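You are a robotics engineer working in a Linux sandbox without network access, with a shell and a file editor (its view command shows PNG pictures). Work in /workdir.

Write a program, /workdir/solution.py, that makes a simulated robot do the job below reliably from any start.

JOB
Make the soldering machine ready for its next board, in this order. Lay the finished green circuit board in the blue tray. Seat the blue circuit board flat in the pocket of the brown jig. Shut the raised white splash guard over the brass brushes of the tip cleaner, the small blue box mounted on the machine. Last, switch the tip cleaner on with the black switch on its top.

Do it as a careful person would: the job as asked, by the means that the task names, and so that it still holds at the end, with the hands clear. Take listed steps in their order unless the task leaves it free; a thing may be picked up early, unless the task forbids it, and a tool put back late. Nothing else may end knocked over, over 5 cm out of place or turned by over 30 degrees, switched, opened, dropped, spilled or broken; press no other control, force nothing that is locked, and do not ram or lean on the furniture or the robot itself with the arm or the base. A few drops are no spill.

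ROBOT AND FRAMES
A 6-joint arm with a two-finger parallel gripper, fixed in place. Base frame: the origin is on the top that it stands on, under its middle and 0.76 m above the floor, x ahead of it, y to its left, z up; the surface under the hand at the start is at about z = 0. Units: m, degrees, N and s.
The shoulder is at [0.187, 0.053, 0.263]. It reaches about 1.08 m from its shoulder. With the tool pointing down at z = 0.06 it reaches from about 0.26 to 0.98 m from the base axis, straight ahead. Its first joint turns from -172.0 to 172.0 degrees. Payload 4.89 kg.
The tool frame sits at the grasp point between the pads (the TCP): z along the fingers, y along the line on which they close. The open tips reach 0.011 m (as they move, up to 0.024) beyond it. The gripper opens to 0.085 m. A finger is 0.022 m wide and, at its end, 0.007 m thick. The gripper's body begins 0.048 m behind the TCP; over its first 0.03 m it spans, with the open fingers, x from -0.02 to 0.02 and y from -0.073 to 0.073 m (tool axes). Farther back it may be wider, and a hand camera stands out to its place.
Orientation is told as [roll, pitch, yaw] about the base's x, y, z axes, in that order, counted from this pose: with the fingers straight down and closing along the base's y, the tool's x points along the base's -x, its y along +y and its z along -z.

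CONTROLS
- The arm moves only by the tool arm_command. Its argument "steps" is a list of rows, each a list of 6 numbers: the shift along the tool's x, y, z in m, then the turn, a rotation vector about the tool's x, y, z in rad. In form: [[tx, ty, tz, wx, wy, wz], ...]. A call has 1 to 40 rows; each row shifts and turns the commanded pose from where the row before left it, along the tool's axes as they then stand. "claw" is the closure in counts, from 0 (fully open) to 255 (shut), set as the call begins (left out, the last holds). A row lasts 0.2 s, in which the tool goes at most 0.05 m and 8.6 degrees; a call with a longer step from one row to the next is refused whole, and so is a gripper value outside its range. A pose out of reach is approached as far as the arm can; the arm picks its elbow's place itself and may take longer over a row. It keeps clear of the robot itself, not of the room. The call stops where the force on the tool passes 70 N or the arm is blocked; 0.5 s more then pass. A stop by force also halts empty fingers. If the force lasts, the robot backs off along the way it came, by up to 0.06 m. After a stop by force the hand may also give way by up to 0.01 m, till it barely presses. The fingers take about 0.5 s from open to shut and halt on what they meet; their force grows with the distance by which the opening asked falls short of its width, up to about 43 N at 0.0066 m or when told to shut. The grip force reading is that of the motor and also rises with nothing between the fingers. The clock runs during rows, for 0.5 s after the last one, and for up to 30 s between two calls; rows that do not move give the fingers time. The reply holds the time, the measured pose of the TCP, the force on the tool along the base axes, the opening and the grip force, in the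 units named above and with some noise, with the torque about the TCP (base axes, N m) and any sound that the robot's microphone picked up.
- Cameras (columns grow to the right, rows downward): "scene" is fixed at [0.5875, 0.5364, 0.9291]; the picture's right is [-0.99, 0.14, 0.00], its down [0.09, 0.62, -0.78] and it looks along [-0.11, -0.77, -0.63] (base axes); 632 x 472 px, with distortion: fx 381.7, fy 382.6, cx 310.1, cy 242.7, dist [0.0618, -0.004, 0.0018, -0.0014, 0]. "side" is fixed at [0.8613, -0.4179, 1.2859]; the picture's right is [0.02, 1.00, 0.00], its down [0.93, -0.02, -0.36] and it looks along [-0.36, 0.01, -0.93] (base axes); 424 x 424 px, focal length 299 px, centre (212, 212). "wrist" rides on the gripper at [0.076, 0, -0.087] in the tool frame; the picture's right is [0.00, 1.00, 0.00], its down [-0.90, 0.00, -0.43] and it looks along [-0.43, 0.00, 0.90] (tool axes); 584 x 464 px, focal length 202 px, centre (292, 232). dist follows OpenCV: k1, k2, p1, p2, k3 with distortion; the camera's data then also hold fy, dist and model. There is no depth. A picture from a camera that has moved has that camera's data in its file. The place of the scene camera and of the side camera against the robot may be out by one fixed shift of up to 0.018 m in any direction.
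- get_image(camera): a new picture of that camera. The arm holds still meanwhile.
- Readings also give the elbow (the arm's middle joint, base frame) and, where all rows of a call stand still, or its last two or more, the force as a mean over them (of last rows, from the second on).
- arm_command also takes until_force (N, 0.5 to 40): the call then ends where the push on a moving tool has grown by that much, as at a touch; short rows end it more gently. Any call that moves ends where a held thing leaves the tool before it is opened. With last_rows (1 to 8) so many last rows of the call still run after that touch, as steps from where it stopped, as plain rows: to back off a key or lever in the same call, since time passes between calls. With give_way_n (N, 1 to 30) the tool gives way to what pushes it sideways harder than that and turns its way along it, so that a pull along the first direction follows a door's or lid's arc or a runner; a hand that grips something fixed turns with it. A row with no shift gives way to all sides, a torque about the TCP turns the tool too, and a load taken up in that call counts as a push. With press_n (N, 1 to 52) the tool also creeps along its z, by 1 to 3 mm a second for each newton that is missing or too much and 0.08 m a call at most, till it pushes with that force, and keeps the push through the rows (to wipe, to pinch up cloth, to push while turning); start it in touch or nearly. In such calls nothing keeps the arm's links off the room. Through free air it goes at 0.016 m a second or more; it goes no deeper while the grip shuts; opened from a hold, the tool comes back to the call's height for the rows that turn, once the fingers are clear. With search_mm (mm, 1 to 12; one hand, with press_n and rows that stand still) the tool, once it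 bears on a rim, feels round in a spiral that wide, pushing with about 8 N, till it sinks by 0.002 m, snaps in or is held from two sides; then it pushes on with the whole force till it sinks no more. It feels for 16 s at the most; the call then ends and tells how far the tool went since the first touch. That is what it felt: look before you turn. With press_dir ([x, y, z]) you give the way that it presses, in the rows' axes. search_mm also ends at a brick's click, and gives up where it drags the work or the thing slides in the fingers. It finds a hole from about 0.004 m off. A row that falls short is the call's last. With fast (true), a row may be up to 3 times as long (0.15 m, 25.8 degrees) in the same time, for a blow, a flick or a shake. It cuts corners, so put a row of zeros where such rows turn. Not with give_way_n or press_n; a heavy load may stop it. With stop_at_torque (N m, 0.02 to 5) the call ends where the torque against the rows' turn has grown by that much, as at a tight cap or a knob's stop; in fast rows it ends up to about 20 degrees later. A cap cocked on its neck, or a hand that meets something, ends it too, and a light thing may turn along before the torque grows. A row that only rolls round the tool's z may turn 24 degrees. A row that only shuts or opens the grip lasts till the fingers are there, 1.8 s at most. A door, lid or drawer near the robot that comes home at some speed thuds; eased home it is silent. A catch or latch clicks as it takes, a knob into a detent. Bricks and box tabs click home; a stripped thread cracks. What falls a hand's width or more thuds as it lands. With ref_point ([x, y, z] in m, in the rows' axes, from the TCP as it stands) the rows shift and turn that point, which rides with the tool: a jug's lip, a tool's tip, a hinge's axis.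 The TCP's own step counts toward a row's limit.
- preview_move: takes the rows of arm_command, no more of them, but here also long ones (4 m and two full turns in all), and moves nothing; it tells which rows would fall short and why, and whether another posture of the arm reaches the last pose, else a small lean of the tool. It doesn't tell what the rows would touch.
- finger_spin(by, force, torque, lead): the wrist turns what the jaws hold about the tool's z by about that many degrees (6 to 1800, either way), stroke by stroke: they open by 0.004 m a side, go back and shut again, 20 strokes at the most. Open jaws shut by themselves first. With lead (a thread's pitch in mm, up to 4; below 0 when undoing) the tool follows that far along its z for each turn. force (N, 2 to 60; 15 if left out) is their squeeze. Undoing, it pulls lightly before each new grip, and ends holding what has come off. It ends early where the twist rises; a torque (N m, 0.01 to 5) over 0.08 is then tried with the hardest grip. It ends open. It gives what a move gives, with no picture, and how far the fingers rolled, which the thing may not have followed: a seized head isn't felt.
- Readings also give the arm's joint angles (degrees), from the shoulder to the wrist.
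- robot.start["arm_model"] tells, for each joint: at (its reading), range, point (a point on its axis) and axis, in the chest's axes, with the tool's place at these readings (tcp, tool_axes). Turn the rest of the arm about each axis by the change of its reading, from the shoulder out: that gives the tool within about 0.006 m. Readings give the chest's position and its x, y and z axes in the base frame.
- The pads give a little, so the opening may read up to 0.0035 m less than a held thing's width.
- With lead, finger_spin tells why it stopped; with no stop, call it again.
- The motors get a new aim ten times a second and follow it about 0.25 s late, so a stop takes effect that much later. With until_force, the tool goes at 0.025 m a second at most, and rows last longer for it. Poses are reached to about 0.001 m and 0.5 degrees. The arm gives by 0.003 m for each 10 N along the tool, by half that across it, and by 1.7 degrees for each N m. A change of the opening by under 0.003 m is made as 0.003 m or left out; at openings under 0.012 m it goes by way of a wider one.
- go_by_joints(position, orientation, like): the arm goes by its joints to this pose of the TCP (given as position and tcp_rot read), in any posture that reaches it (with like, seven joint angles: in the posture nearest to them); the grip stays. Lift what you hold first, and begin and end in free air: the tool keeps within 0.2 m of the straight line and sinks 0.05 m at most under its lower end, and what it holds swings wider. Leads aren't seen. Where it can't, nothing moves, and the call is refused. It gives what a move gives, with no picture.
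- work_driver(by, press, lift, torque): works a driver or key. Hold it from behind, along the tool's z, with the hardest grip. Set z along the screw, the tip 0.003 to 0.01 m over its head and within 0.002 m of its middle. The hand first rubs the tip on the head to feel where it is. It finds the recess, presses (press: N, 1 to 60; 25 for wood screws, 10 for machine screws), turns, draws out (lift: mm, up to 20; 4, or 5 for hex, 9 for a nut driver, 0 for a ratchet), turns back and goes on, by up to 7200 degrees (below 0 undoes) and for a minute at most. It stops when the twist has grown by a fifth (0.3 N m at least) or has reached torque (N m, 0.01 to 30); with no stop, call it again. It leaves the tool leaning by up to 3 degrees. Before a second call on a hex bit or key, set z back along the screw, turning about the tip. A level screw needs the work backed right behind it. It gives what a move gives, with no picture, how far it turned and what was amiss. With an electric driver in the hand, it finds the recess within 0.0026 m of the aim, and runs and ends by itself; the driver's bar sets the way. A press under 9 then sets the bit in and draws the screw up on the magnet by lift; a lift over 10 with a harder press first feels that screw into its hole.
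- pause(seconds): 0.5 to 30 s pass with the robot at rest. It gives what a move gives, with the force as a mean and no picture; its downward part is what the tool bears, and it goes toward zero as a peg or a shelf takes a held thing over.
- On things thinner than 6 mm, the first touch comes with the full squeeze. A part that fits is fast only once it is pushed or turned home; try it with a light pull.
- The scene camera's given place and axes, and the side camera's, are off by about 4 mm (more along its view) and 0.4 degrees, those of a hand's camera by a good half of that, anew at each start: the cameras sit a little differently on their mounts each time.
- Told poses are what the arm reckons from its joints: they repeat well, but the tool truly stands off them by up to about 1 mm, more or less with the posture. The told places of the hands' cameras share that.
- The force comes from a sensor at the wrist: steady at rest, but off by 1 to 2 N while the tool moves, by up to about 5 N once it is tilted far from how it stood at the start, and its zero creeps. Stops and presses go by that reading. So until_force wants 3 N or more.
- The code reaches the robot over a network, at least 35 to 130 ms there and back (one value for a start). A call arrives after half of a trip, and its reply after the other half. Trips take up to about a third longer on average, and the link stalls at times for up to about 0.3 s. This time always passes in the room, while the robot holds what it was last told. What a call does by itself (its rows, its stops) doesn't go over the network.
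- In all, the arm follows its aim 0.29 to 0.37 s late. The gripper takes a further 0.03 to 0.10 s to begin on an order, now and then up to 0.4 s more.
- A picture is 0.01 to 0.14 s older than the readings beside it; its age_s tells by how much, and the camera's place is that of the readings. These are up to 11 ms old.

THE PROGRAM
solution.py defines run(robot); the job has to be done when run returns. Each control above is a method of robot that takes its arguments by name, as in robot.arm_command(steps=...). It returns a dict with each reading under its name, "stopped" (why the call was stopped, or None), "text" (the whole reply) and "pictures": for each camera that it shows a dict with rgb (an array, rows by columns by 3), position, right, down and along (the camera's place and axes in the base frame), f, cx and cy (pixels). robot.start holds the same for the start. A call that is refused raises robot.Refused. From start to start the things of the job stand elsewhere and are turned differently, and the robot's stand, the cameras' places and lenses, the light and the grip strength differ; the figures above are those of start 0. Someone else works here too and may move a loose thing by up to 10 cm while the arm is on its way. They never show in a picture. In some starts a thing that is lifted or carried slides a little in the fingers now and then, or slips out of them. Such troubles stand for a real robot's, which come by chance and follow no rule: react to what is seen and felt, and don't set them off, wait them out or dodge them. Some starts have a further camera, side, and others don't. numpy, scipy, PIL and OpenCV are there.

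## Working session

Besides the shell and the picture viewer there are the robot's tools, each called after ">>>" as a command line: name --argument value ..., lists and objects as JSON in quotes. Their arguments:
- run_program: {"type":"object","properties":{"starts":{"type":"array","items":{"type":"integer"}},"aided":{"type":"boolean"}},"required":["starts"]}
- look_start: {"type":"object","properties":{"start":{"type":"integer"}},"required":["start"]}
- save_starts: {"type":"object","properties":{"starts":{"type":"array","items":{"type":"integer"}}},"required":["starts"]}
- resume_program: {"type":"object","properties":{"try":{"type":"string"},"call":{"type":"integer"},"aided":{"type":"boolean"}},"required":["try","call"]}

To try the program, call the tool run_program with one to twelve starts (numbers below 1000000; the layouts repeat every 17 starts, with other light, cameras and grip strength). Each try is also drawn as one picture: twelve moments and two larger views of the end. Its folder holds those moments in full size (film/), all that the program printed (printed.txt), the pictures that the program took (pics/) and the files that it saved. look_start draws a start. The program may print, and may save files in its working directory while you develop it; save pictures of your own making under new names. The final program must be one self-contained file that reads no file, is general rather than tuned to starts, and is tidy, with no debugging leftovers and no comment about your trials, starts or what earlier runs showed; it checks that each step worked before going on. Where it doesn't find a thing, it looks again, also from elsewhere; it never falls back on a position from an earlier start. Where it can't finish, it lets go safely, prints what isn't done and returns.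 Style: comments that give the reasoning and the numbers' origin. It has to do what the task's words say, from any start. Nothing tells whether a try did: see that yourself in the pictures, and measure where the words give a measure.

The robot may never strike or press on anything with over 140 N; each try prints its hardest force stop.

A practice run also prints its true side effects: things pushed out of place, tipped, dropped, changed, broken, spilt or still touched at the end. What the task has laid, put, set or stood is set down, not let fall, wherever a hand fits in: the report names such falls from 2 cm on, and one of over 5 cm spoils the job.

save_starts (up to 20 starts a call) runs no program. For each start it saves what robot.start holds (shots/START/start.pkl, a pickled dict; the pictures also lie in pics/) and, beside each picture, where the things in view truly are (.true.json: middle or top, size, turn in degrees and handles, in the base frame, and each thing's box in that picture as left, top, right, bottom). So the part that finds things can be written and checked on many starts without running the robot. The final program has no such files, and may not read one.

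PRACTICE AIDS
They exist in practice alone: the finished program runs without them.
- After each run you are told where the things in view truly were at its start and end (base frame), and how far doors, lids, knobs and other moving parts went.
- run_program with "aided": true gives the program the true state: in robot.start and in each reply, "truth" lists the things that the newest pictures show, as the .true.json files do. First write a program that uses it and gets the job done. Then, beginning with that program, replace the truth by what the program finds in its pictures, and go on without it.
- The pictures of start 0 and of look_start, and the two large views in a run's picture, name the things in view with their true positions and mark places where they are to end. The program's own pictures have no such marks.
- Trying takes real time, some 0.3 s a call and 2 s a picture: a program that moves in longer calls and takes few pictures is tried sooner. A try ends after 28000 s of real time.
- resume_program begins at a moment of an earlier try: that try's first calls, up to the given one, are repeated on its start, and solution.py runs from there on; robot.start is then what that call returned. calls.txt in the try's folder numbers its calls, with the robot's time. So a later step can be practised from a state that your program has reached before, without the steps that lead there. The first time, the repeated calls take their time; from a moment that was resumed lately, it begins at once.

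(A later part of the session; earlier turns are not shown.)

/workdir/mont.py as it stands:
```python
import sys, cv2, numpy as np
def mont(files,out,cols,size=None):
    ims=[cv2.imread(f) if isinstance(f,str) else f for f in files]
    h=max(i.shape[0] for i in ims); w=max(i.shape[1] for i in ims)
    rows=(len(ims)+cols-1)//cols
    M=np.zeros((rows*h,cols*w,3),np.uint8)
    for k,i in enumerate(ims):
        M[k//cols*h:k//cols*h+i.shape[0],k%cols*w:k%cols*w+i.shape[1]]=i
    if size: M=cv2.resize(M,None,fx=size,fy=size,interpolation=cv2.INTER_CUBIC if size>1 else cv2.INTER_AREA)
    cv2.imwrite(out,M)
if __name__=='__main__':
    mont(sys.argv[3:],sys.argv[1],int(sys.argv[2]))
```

View /workdir/v/a.png

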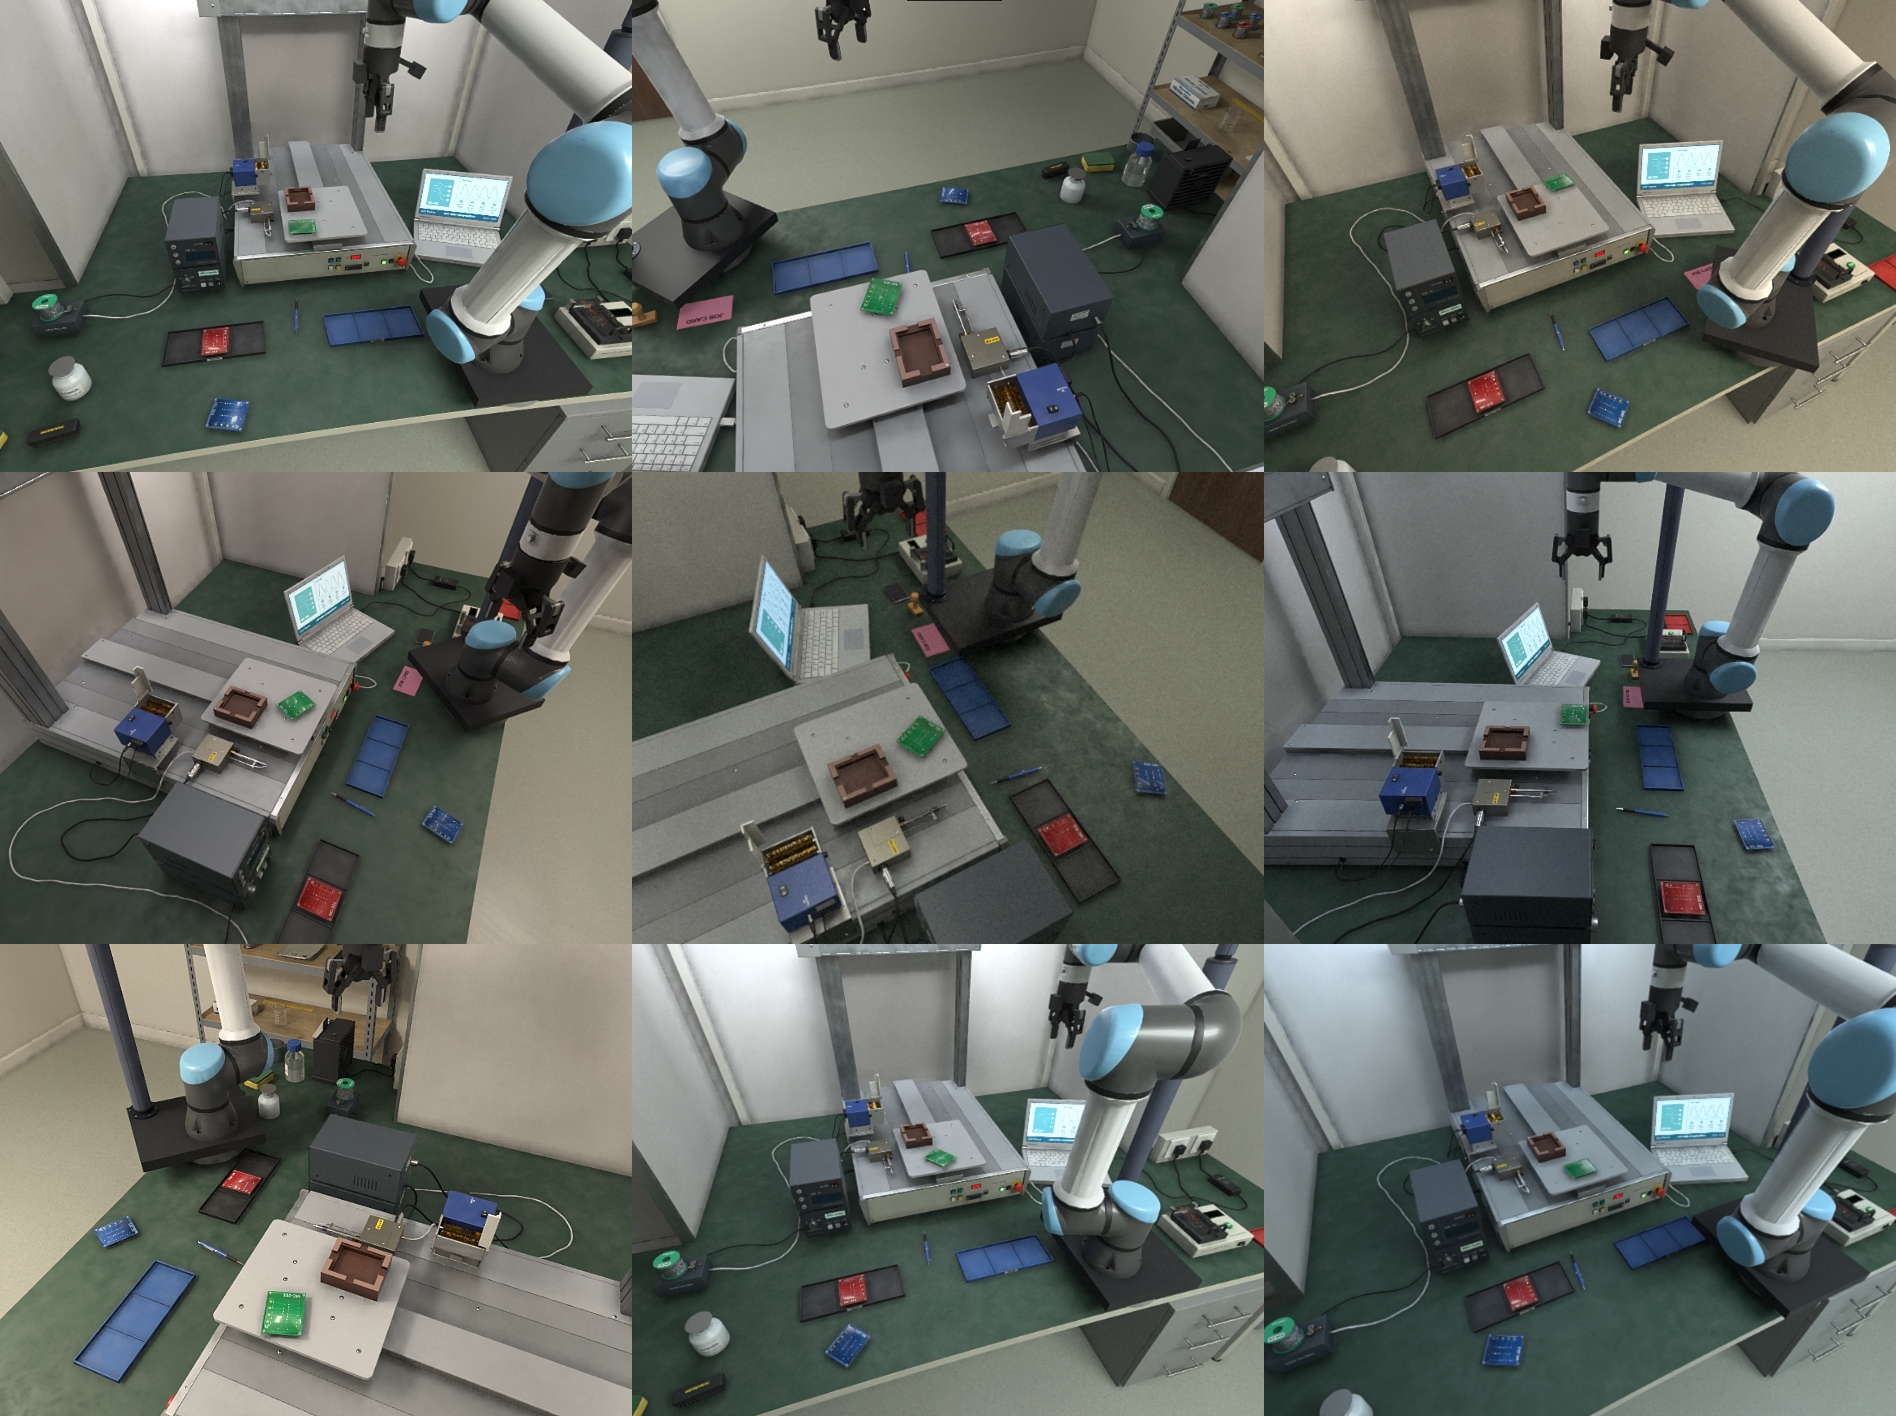

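View /workdir/v/b.png

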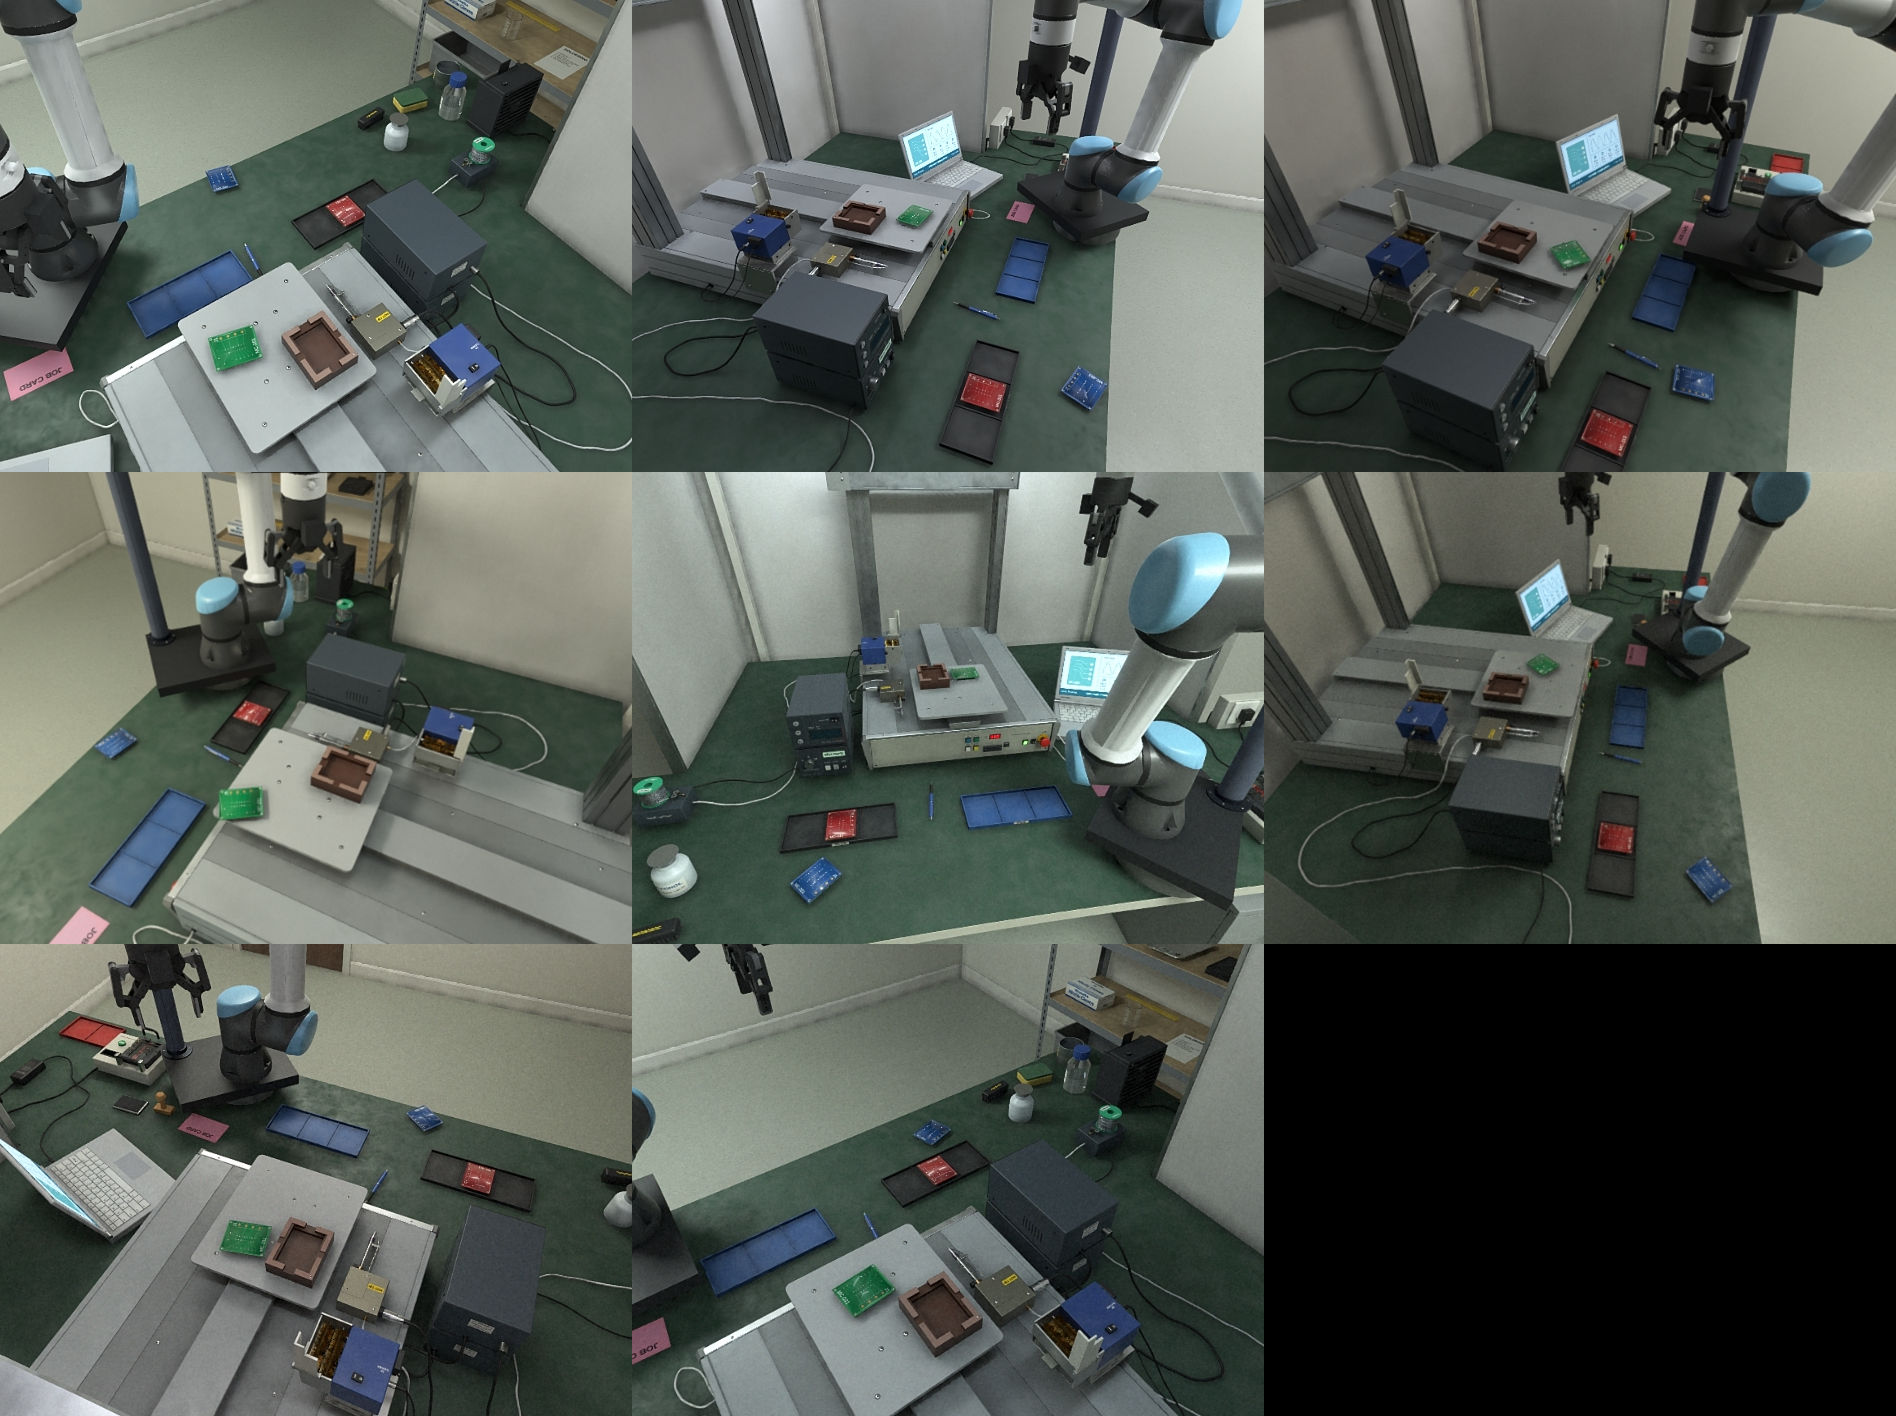

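```bash
cd /workdir; python3 mont.py v/a.png 3 shots/{0,1,2,3,4,6,7,12,13}/pics/000_wrist.png; python3 - <<'E'
import cv2
from mont import mont
a=cv2.imread('shots/1/pics/000_scene.png')[270:460,220:480]
b=cv2.imread('shots/15/pics/000_scene.png')[270:470,210:470]
c=cv2.imread('shots/6/pics/000_scene.png')[230:420,260:520]
d=cv2.imread('shots/5/pics/000_scene.png')[210:400,90:350]
mont([a,b,c,d],'v/b.png',2,3.5)
E
```

```text
(no output)
```

View /workdir/v/a.png

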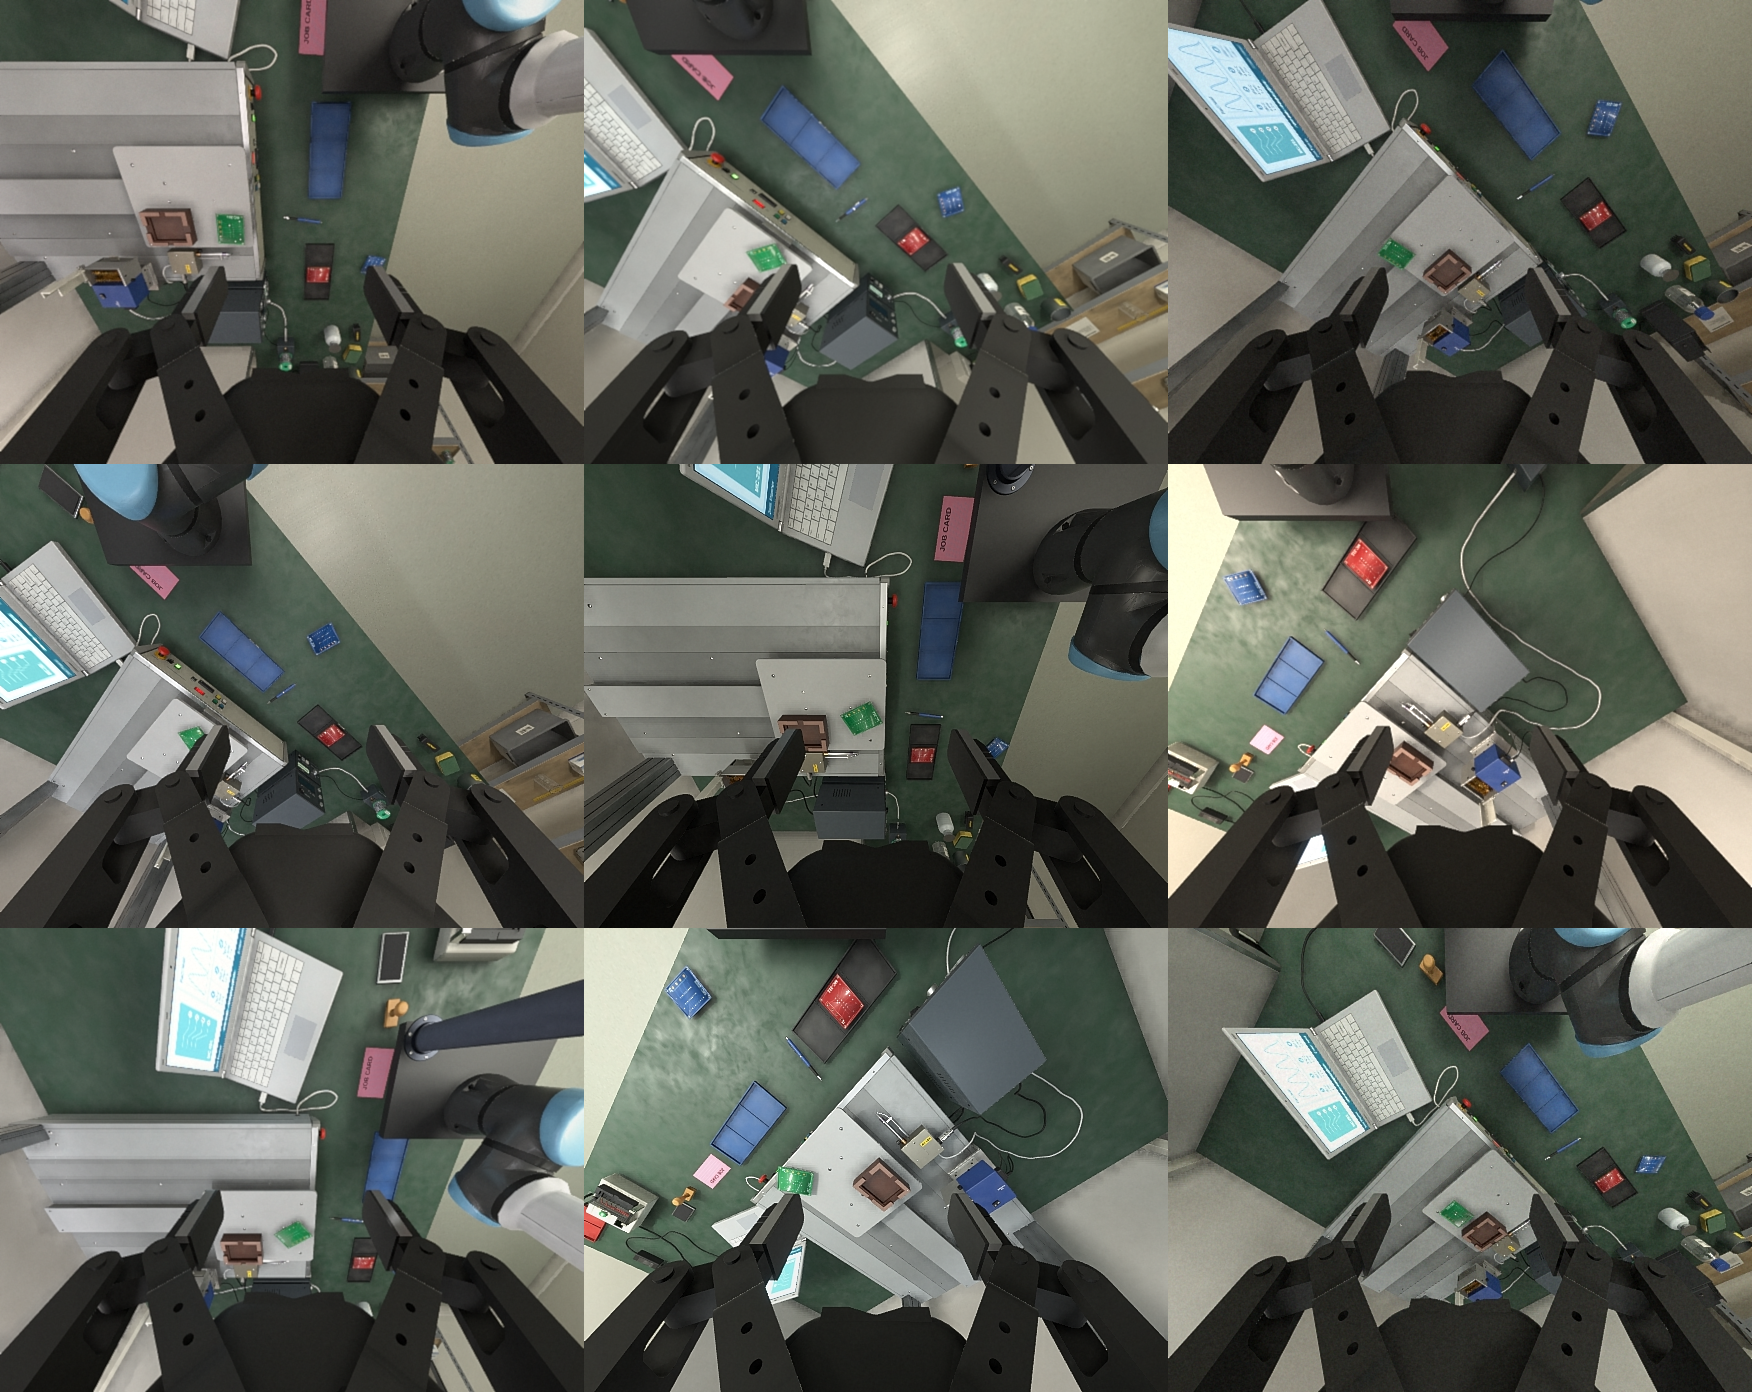

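View /workdir/v/b.png

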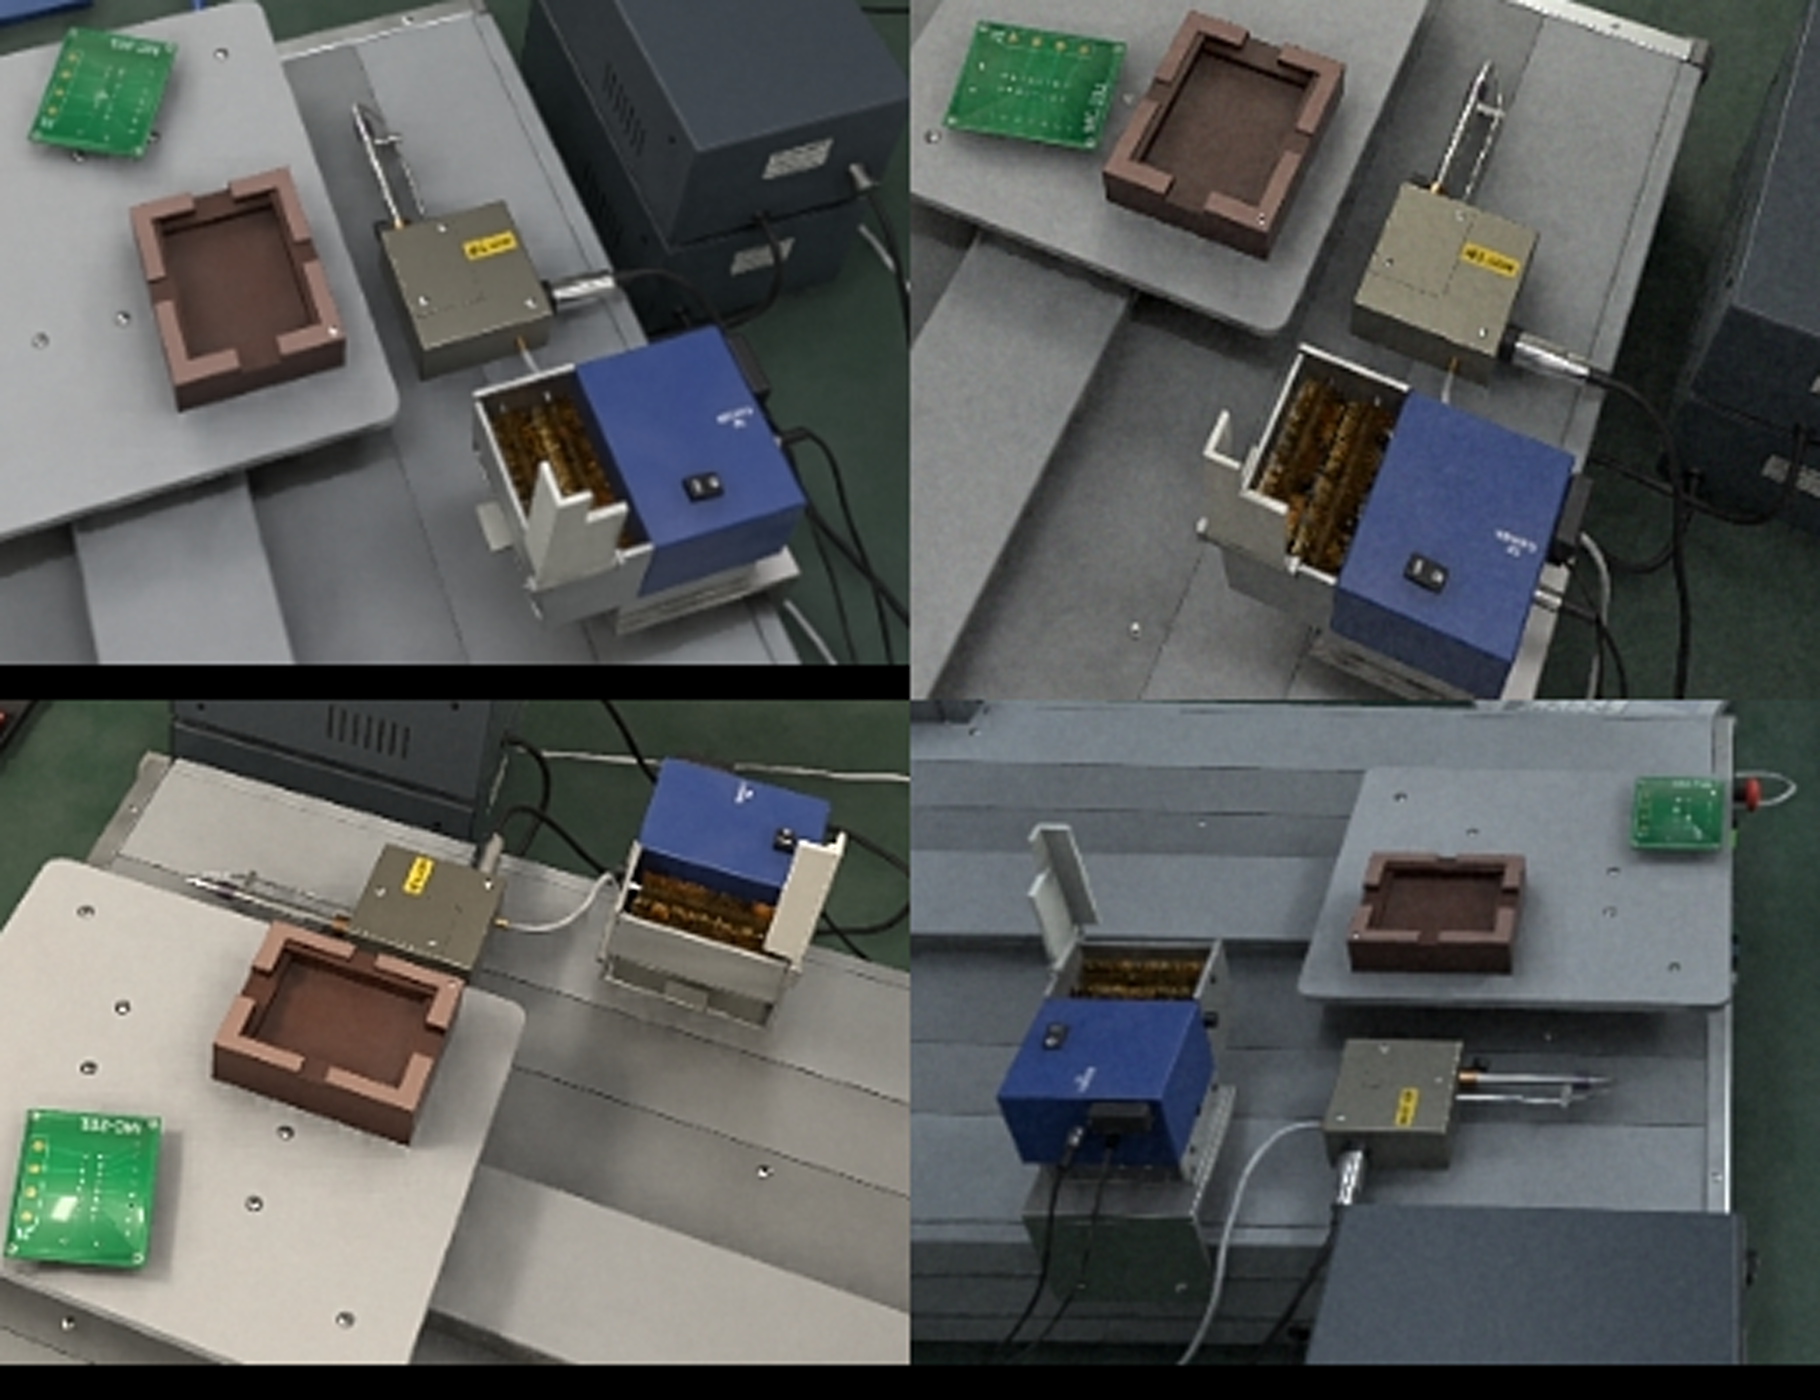

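```bash
cd /workdir; mkdir -p dev; cat > dev/base.py <<'E'
import numpy as np, cv2, pickle, time
from scipy.spatial.transform import Rotation as Rot
DOWN=np.diag([-1.,1.,-1.])
def rotz(d): return Rot.from_euler('z',d,degrees=True).as_matrix()
def R_of(rpy): return Rot.from_euler('xyz',rpy,degrees=True).as_matrix()@DOWN
def rpy_of(R): return Rot.from_matrix(R@DOWN.T).as_euler('xyz',degrees=True)
class X:
    def __init__(s,robot):
        s.r=robot; s.last=robot.start; s.n=0; s.log=[]
    @property
    def p(s): return np.array(s.last['position'])
    @property
    def R(s): return R_of(s.last['tcp_rot'])
    def rows(s,p,R,step=0.045,ang=8):
        p0,R0=s.p,s.R
        w=Rot.from_matrix(R0.T@R).as_rotvec()
        n=int(max(1,np.ceil(np.linalg.norm(p-p0)/step),np.ceil(np.degrees(np.linalg.norm(w))/ang)))
        out=[]
        for i in range(n):
            Ri=R0@Rot.from_rotvec(w*i/n).as_matrix()
            out.append([*map(float,Ri.T@(p-p0)/n),*map(float,w/n)])
        return out
    def go(s,p,R=None,step=0.045,ang=8,**k):
        p=np.array(p,float); R=s.R if R is None else R
        rows=s.rows(p,R,step,ang)
        while rows:
            t=time.time()
            s.last=s.r.arm_command(steps=rows[:40],**k); rows=rows[40:]
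            if s.last['stopped']: break
        print('go',np.round(p,4),np.round(rpy_of(R),1),'->',s.last['position'],s.last['tcp_rot'],s.last['stopped'],'F',s.last['ft_force'],'w',s.last['grip_width'],s.last['grasp_force'],s.last['joint angles'],'t',s.last['t'],list(s.last.get('pictures',{})))
        return s.last
    def grip(s,c,n=3):
        s.last=s.r.arm_command(steps=[[0]*6]*n,claw=c); print('grip',c,s.last['text'].replace('\n',' | ')); return s.last
    def pic(s,name,cam='wrist'):
        r=s.r.get_image(camera=cam)
        pickle.dump(r,open(f'{name}.pkl','wb'))
        return r
E
cat > dev/e1.py <<'E'
def run(robot):
    x=X(robot)
    T=robot.start['truth']; print(T)
    tg={}
    for t in T:
        n=t['name']
        if n=='circuit board': n='green' if t['centre'][2]>.1 else 'blue'
        tg[n]=t
    g=np.array(tg['green']['centre']); b=np.array(tg['blue']['centre']); j=np.array(tg['jig pocket']['top']); tr=np.array(tg['blue board tray']['top'])
    r=x.go(j+[0,0,.2],R_of([0,0,-90])); print(r['text']); print(r.keys())
    r=x.pic('a0'); print(r['text']); print(r.keys())
    x.go(j+[0,0,.06],R_of([0,0,-90])); x.pic('a1')
    x.go(j+[0,0,.06],R_of([0,0,0])); x.pic('a2')
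    x.go(j+[0.04,0,.04],R_of([0,0,0])); x.pic('a3')
    x.go(g+[0.0,0,.07],R_of([0,0,0])); x.pic('a4')
    x.go(g+[0.0,0,.07],R_of([0,0,-90])); x.pic('a5')
    x.go([.6,-.76,.4],R_of([0,0,-90])); x.pic('a6')
    x.go([.62,-.76,.31],R_of([0,0,-90])); x.pic('a7')
    x.go([.6,-.70,.40],R_of([0,0,-90])); 
    x.go([.5,-.78,.40],R_of([0,0,0])); x.pic('a8')
    x.go([.46,-.78,.31],R_of([0,0,0])); x.pic('a9')
    x.go([.46,-.6,.4],R_of([0,0,0]))
    x.go(tr+[.03,0,.3],R_of([0,0,0])); x.pic('b0')
    x.go(tr+[.03,0,.08],R_of([0,0,0])); x.pic('b1')
    x.go(tr+[.03,0,.08],R_of([0,0,-90])); x.pic('b2')
    x.go(tr+[.03,0,.25],R_of([0,0,0]))
    x.go(b+[0,0,.2],R_of([0,0,-15])); x.pic('b3')
    x.go(b+[0,0,.06],R_of([0,0,-15])); x.pic('b4')
    x.go(b+[-.06,0.016,.06],R_of([0,-40,-15])); x.pic('b5')
    x.go(b+[0,0,.2],R_of([0,0,-15]))
    try:
        r=robot.preview_move(steps=[[-.5,0,0,0,0,0]]); print(r)
    except Exception as e: print(e)
E
cat dev/base.py dev/e1.py > solution.py
```

```text
(no output)
```

>>> run_program --starts '[0]' --aided true

```text
start 0: the program ran to its end; ended at 45 s after 37 calls; force stops 0; side effects: none; picture: runs/002_start0/film.png
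truly, at the start (base frame, m): circuit board middle [0.475, -0.456, 0.186], turned -94.0 degrees; blue board tray top [0.3, -0.178, 0.003], turned -180.0 degrees; circuit board middle [0.719, 0.035, 0.006], turned 75.0 degrees; jig pocket top [0.465, -0.612, 0.2], turned -180.0 degrees; splash guard middle [0.564, -0.829, 0.295], turned to 90.0 degrees (shut 0.0, open 105.0); tip cleaner switch middle [0.645, -0.812, 0.254], turned to -12.0 degrees (shut -12.0, open 12.0)
truly, at the end (base frame, m): circuit board middle [0.475, -0.456, 0.186], turned -94.0 degrees; blue board tray top [0.3, -0.178, 0.003], turned -180.0 degrees; circuit board middle [0.719, 0.035, 0.006], turned 75.0 degrees; jig pocket top [0.465, -0.612, 0.2], turned -180.0 degrees; splash guard middle [0.564, -0.829, 0.295], turned to 90.0 degrees (shut 0.0, open 105.0); circuit board middle [0.76, -0.183, 0.009], turned -180.0 degrees; black board tray middle [0.76, -0.183, 0.006], turned -180.0 degrees; pen middle [0.52, -0.25, 0.005], turned -98.0 degrees; dispenser dish middle [1.1, -0.1, 0.095], slid to -0.0 (shut 0.0, open 0.008); soldering station switch middle [0.763, -0.389, 0.204], turned to -12.0 degrees (shut -12.0, open 12.0); antistatic brush middle [1.1, 0.02, 0.017], turned -172.0 degrees; alcohol dispenser middle [1.1, -0.1, 0.041], turned -180.0 degrees
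truly, parts that move: splash guard turns from 0 (shut) to 105 (open) degrees: 90 at the start, 90 to 90 on the way, 90 at the end; tip cleaner switch turns from -12 (shut) to 12 (open) degrees: -12 at the start, -12 to -12 on the way, -12 at the end; sliding table slides from 0 (shut) to 380 (open) mm: 0 at the start, 0 to 0 on the way, 0 at the end; right brass roller brush turns from 0 (shut) to 360 (open) degrees: 0 at the start, 0 to 0 on the way, 0 at the end; left brass roller brush turns from 0 (shut) to 360 (open) degrees: 0 at the start, 0 to 0 on the way, 0 at the end; soldering station switch turns from -12 (shut) to 12 (open) degrees: -12 at the start, -12 to -12 on the way, -12 at the end; red emergency stop slides from 0 (shut) to 6 (open) mm: 0 at the start, 0 to 0 on the way, 0 at the end; blue in button slides from 0 (shut) to 3 (open) mm: -0 at the start, -0 to -0 on the way, -0 at the end
9 0.051 0.066] [  0. -40. -15.] -> [0.6586, 0.0506, 0.066] [0.5, -39.7, -15.3] None F [-1.0, -0.5, 1.4] w 0.0852 0.0 [-5.8, 42.9, 0.0, 126.7, 209.0, 95.6, 7.4] t 43.5 []
go [0.719 0.035 0.206] [  0.   0. -15.] -> [0.7184, 0.0361, 0.2069] [-0.2, -0.3, -15.0] None F [0.7, -0.3, -0.5] w 0.0852 0.0 [-8.5, 28.3, 0.0, 90.5, 119.0, 90.3, 6.5] t 45.3 []
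{'stopped': None, 'text': 'would fall short: row 1 (row 1: joint 3 at its end (1 is at the shoulder); short by 0.245 m and 0.0 degrees; no clear posture reaches the last pose from here)', 'would fall short': 'row 1 (row 1: joint 3 at its end (1 is at the shoulder); short by 0.245 m and 0.0 degrees; no clear posture reaches the last pose from here)', 'truth': [{'name': 'circuit board', 'centre': [0.475, -0.456, 0.186], 'size': [0.072, 0.088, 0.012], 'yaw': -94.0, 'tilt': 0, 'foot_top_z': [0.18, 0.192]}, {'name': 'blue board tray', 'top': [0.3, -0.178, 0.003], 'size': [0.272, 0.106], 'yaw': -180.0}, {'name': 'circuit board', 'centre': [0.719, 0.035, 0.006], 'size': [0.072, 0.088, 0.012], 'yaw': 75.0, 'tilt': 0, 'foot_top_z': [0.0, 0.012]}, {'name': 'jig pocket', 'top': [0.465, -0.612, 0.2], 'size': [0.074, 0.09], 'yaw': -180.0}, {'name': 'splash guard', 'centre': [0.564, -0.829, 0.295], 'handles': [[0.56, -0.833, 0.342]], 'moves': 'turns', 'axis': [1.0, 0.0, 0.0], 'pivot': [0.57, -0.832, 0.256], 'now': 90.0, 'shut_open': [0.0, 105.0]}, {'name': 'circuit board', 'centre': [0.76, -0.183, 0.009], 'size': [0.072, 0.088, 0.012], 'yaw': -180.0, 'tilt': 0, 'foot_top_z': [0.003, 0.015]}, {'name': 'black board tray', 'centre': [0.76, -0.183, 0.006], 'size': [0.28, 0.112, 0.012], 'yaw': -180.0, 'tilt': 0, 'foot_top_z': [0.0, 0.012]}, {'name': 'pen', 'centre': [0.52, -0.25, 0.005], 'size': [0.142, 0.012, 0.01], 'yaw': -98.0, 'tilt': 0, 'foot_top_z': [0.0, 0.01]}, {'name': 'dispenser dish', 'centre': [1.1, -0.1, 0.095], 'moves': 'slides', 'axis': [0.0, 0.0, -1.0], 'now': -0.0, 'shut_open': [0.0, 0.008]}, {'name': 'soldering station switch', 'centre': [0.763, -0.389, 0.204], 'handles': [[0.764, -0.386, 0.204]], 'moves': 'turns', 'axis': [0.0, 0.0, 1.0], 'pivot': [0.763, -0.391, 0.204],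 'now': -12.0, 'shut_open': [-12.0, 12.0]}, {'name': 'antistatic brush', 'centre': [1.1, 0.02, 0.017], 'size': [0.095, 0.03, 0.034], 'yaw': -172.0, 'tilt': 0, 'foot_top_z': [0.0, 0.034]}, {'name': 'alcohol dispenser', 'centre': [1.1, -0.1, 0.041], 'size': [0.068, 0.068, 0.082], 'yaw': -180.0, 'tilt': 0, 'foot_top_z': [0.0, 0.082]}], 'pictures': {}}
```

```bash
cd /workdir; ls runs/002_start0 runs/002_start0/*/; cut -c1-400 runs/002_start0/printed.txt | head -70; cat runs/002_start0/calls.txt | cut -c1-200| head
```

```text
runs/002_start0:
a0.pkl
a1.pkl
a2.pkl
a3.pkl
a4.pkl
a5.pkl
a6.pkl
a7.pkl
a8.pkl
a9.pkl
b0.pkl
b1.pkl
b2.pkl
b3.pkl
b4.pkl
b5.pkl
calls.txt
film
film.png
pics
printed.txt
solution.py

runs/002_start0/film/:
00_0s.png
01_8s.png
02_8s.png
03_14s.png
04_19s.png
05_25s.png
06_25s.png
07_32s.png
08_39s.png
09_45s.png
10_45s.png
11_45s.png

runs/002_start0/pics/:
000_scene.json
000_scene.png
000_side.json
000_side.png
000_wrist.json
000_wrist.png
002_wrist.json
002_wrist.png
004_wrist.json
004_wrist.png
007_wrist.json
007_wrist.png
009_wrist.json
009_wrist.png
011_wrist.json
011_wrist.png
014_wrist.json
014_wrist.png
016_wrist.json
016_wrist.png
018_wrist.json
018_wrist.png
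022_wrist.json
022_wrist.png
024_wrist.json
024_wrist.png
028_wrist.json
028_wrist.png
030_wrist.json
030_wrist.png
033_wrist.json
033_wrist.png
037_wrist.json
037_wrist.png
039_wrist.json
039_wrist.png
041_wrist.json
041_wrist.png
[{'name': 'circuit board', 'centre': [0.475, -0.456, 0.186], 'size': [0.072, 0.088, 0.012], 'yaw': -94.0, 'tilt': 0, 'foot_top_z': [0.18, 0.192]}, {'name': 'blue board tray', 'top': [0.3, -0.178, 0.003], 'size': [0.272, 0.106], 'yaw': -180.0}, {'name': 'circuit board', 'centre': [0.719, 0.035, 0.006], 'size': [0.072, 0.088, 0.012], 'yaw': 75.0, 'tilt': 0, 'foot_top_z': [0.0, 0.012]}, {'name': 'jig
go [ 0.465 -0.612  0.4  ] [  0.   0. -90.] -> [0.4646, -0.6122, 0.3992] [0.1, 0.2, -90.0] None F [0.3, -0.1, -0.2] w 0.0852 0.0 [-67.1, 32.8, 0.0, 54.1, 86.8, 89.9, 22.8] t 3.1 []
t: 3.1
position: [0.4646, -0.6122, 0.3992]
tcp_rot: [0.1, 0.2, -90.0]
ft_force: [0.3, -0.1, -0.2]
wrist_torque: [0.01, 0.04, 0.0]
grip_width: 0.0852
grasp_force: 0.0
joint angles: [-67.1, 32.8, 0.0, 54.1, 86.8, 89.9, 22.8]
elbow: [0.1561, -0.209, 0.6201]
joints allow a turn about the tool's z of: [150.0, -190.0]
chest position: [-0.0, -0.0, 0.2631]
chest axes: [[1.0, 0.0, 0.0], [0.0, 1.0, 0.0], [0.0, 0.0, 1.0]]
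dict_keys(['stopped', 'text', 't', 'position', 'tcp_rot', 'ft_force', 'wrist_torque', 'grip_width', 'grasp_force', 'joint angles', 'elbow', "joints allow a turn about the tool's z of", 'chest position', 'chest axes', 'truth', 'pictures'])
taken
dict_keys(['stopped', 'text', 'taken', 'truth', 'pictures'])
go [ 0.465 -0.612  0.26 ] [  0.   0. -90.] -> [0.4646, -0.6127, 0.2603] [0.0, -0.2, -89.8] None F [1.0, 0.1, 0.2] w 0.0852 0.1 [-67.0, 35.1, 0.0, 70.9, 106.2, 90.1, 22.8] t 4.7 []
go [ 0.465 -0.612  0.26 ] [0. 0. 0.] -> [0.4653, -0.6121, 0.2598] [0.0, 0.1, -0.3] None F [0.3, 0.2, 0.0] w 0.0852 0.0 [-67.0, 35.2, 0.0, 70.8, 106.0, 90.1, -66.7] t 7.9 []
go [ 0.505 -0.612  0.24 ] [0. 0. 0.] -> [0.505, -0.6114, 0.2398] [0.0, 0.3, 0.1] None F [0.2, 0.3, -0.1] w 0.0852 0.0 [-64.1, 39.2, 0.0, 67.1, 106.2, 90.2, -64.2] t 8.9 []
go [ 0.475 -0.456  0.256] [0. 0. 0.] -> [0.475, -0.4554, 0.2563] [-0.2, -0.2, 0.1] None F [0.6, 0.5, 0.5] w 0.0852 0.0 [-60.3, 19.8, 0.0, 95.1, 115.2, 89.9, -60.3] t 10.6 []
go [ 0.475 -0.456  0.256] [  0.   0. -90.] -> [0.4745, -0.4558, 0.2557] [0.2, -0.1, -90.4] None F [0.1, 0.0, 0.0] w 0.0852 0.0 [-60.3, 20.0, 0.0, 94.9, 115.0, 89.9, 30.1] t 13.8 []
go [ 0.6  -0.76  0.4 ] [  0.   0. -90.] -> [0.5695, -0.6838, 0.3628] [0.1, -0.1, -89.8] None F [-0.3, 0.1, -0.1] w 0.0852 0.1 [-62.3, 63.6, 0.0, 3.5, 67.2, 90.0, 27.5] t 16.3 []
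go [ 0.62 -0.76  0.31] [  0.   0. -90.] -> [0.5702, -0.6855, 0.3599] [0.1, -0.1, -89.8] None F [0.7, 0.7, 0.4] w 0.0852 0.1 [-62.4, 65.0, 0.0, 1.1, 66.2, 90.0, 27.5] t 17.3 []
go [ 0.6 -0.7  0.4] [  0.   0. -90.] -> [0.5712, -0.6854, 0.3607] [0.2, -0.3, -89.8] None F [0.5, 0.2, 0.5] w 0.0852 0.1 [-62.3, 64.9, 0.0, 1.1, 66.3, 89.9, 27.5] t 18.3 []
go [ 0.5  -0.78  0.4 ] [0. 0. 0.] -> [0.5642, -0.6917, 0.3635] [0.5, -0.7, -82.3] None F [0.5, 0.1, 0.1] w 0.0852 0.0 [-63.0, 63.3, 0.0, 4.2, 68.3, 89.8, 19.4] t 19.4 []
go [ 0.46 -0.78  0.31] [0. 0. 0.] -> [0.4592, -0.7786, 0.3094] [0.1, -0.2, -0.2] None F [1.0, -0.1, 0.3] w 0.0852 0.2 [-71.7, 68.8, 0.0, 1.1, 69.9, 89.8, -71.5] t 22.6 []
go [ 0.46 -0.6   0.4 ] [0. 0. 0.] -> [0.4609, -0.6006, 0.4008] [0.0, 0.3, 0.3] None F [0.3, -0.2, -0.2] w 0.0852 0.0 [-66.9, 30.9, 0.0, 56.8, 87.6, 90.2, -67.2] t 24.6 []
go [ 0.33  -0.178  0.303] [0. 0. 0.] -> [0.3318, -0.1778, 0.3017] [-0.1, 0.0, -0.3] None F [0.6, -0.1, 0.2] w 0.0852 0.0 [-57.5, -25.4, 0.0, 130.7, 105.3, 90.1, -57.2] t 27.5 []
go [ 0.33  -0.178  0.083] [0. 0. 0.] -> [0.3297, -0.1775, 0.0839] [0.2, 0.2, -0.3] None F [0.0, -0.4, 0.2] w 0.0852 0.0 [-57.8, 5.3, 0.0, 151.3, 156.4, 90.1, -57.5] t 29.3 []
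go [ 0.33  -0.178  0.083] [  0.   0. -90.] -> [0.33, -0.1774, 0.0826] [0.1, -0.3, -89.8] None F [0.1, 0.3, -0.1] w 0.0852 0.1 [-57.7, 5.7, 0.0, 151.7, 157.7, 90.1, 32.0] t 32.5 []
go [ 0.33  -0.178  0.253] [0. 0. 0.] -> [0.3296, -0.1789, 0.2532] [-0.1, 0.1, 0.1] None F [0.4, -0.1, -0.4] w 0.0852 0.0 [-58.0, -22.6, 0.0, 136.7, 114.1, 90.1, -58.1] t 35.7 []
go [0.719 0.035 0.206] [  0.   0. -15.] -> [0.719, 0.0347, 0.2082] [0.3, -0.1, -14.8] None F [-0.2, 0.0, 0.1] w 0.0852 0.0 [-8.8, 28.2, 0.0, 90.3, 118.6, 89.7, 6.0] t 39.2 []
go [0.719 0.035 0.066] [  0.   0. -15.] -> [0.7195, 0.0358, 0.0665] [-0.2, -0.3, -15.3] None F [0.2, -0.7, 0.4] w 0.0852 0.1 [-8.5, 39.9, 0.0, 95.9, 136.1, 90.3, 6.8] t 41.7 []
go [0.659 0.051 0.066] [  0. -40. -15.] -> [0.6586, 0.0506, 0.066] [0.5, -39.7, -15.3] None F [-1.0, -0.5, 1.4] w 0.0852 0.0 [-5.8, 42.9, 0.0, 126.7, 209.0, 95.6, 7.4] t 43.5 []
go [0.719 0.035 0.206] [  0.   0. -15.] -> [0.7184, 0.0361, 0.2069] [-0.2, -0.3, -15.0] None F [0.7, -0.3, -0.5] w 0.0852 0.0 [-8.5, 28.3, 0.0, 90.5, 119.0, 90.3, 6.5] t 45.3 []
{'stopped': None, 'text': 'would fall short: row 1 (row 1: joint 3 at its end (1 is at the shoulder); short by 0.245 m and 0.0 degrees; no clear posture reaches the last pose from here)', 'would fall short': 'row 1 (row 1: joint 3 at its end (1 is at the shoulder); short by 0.245 m and 0.0 degrees; no clear posture reaches the last pose from here)', 'truth': [{'name': 'circuit board', 'centre': [0
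1 3.1 s arm_command
2 3.2 s get_image
3 4.7 s arm_command
4 4.8 s get_image
5 7.9 s arm_command
6 8.0 s get_image
7 8.9 s arm_command
8 9.0 s get_image
9 10.6 s arm_command
10 10.7 s get_image
```

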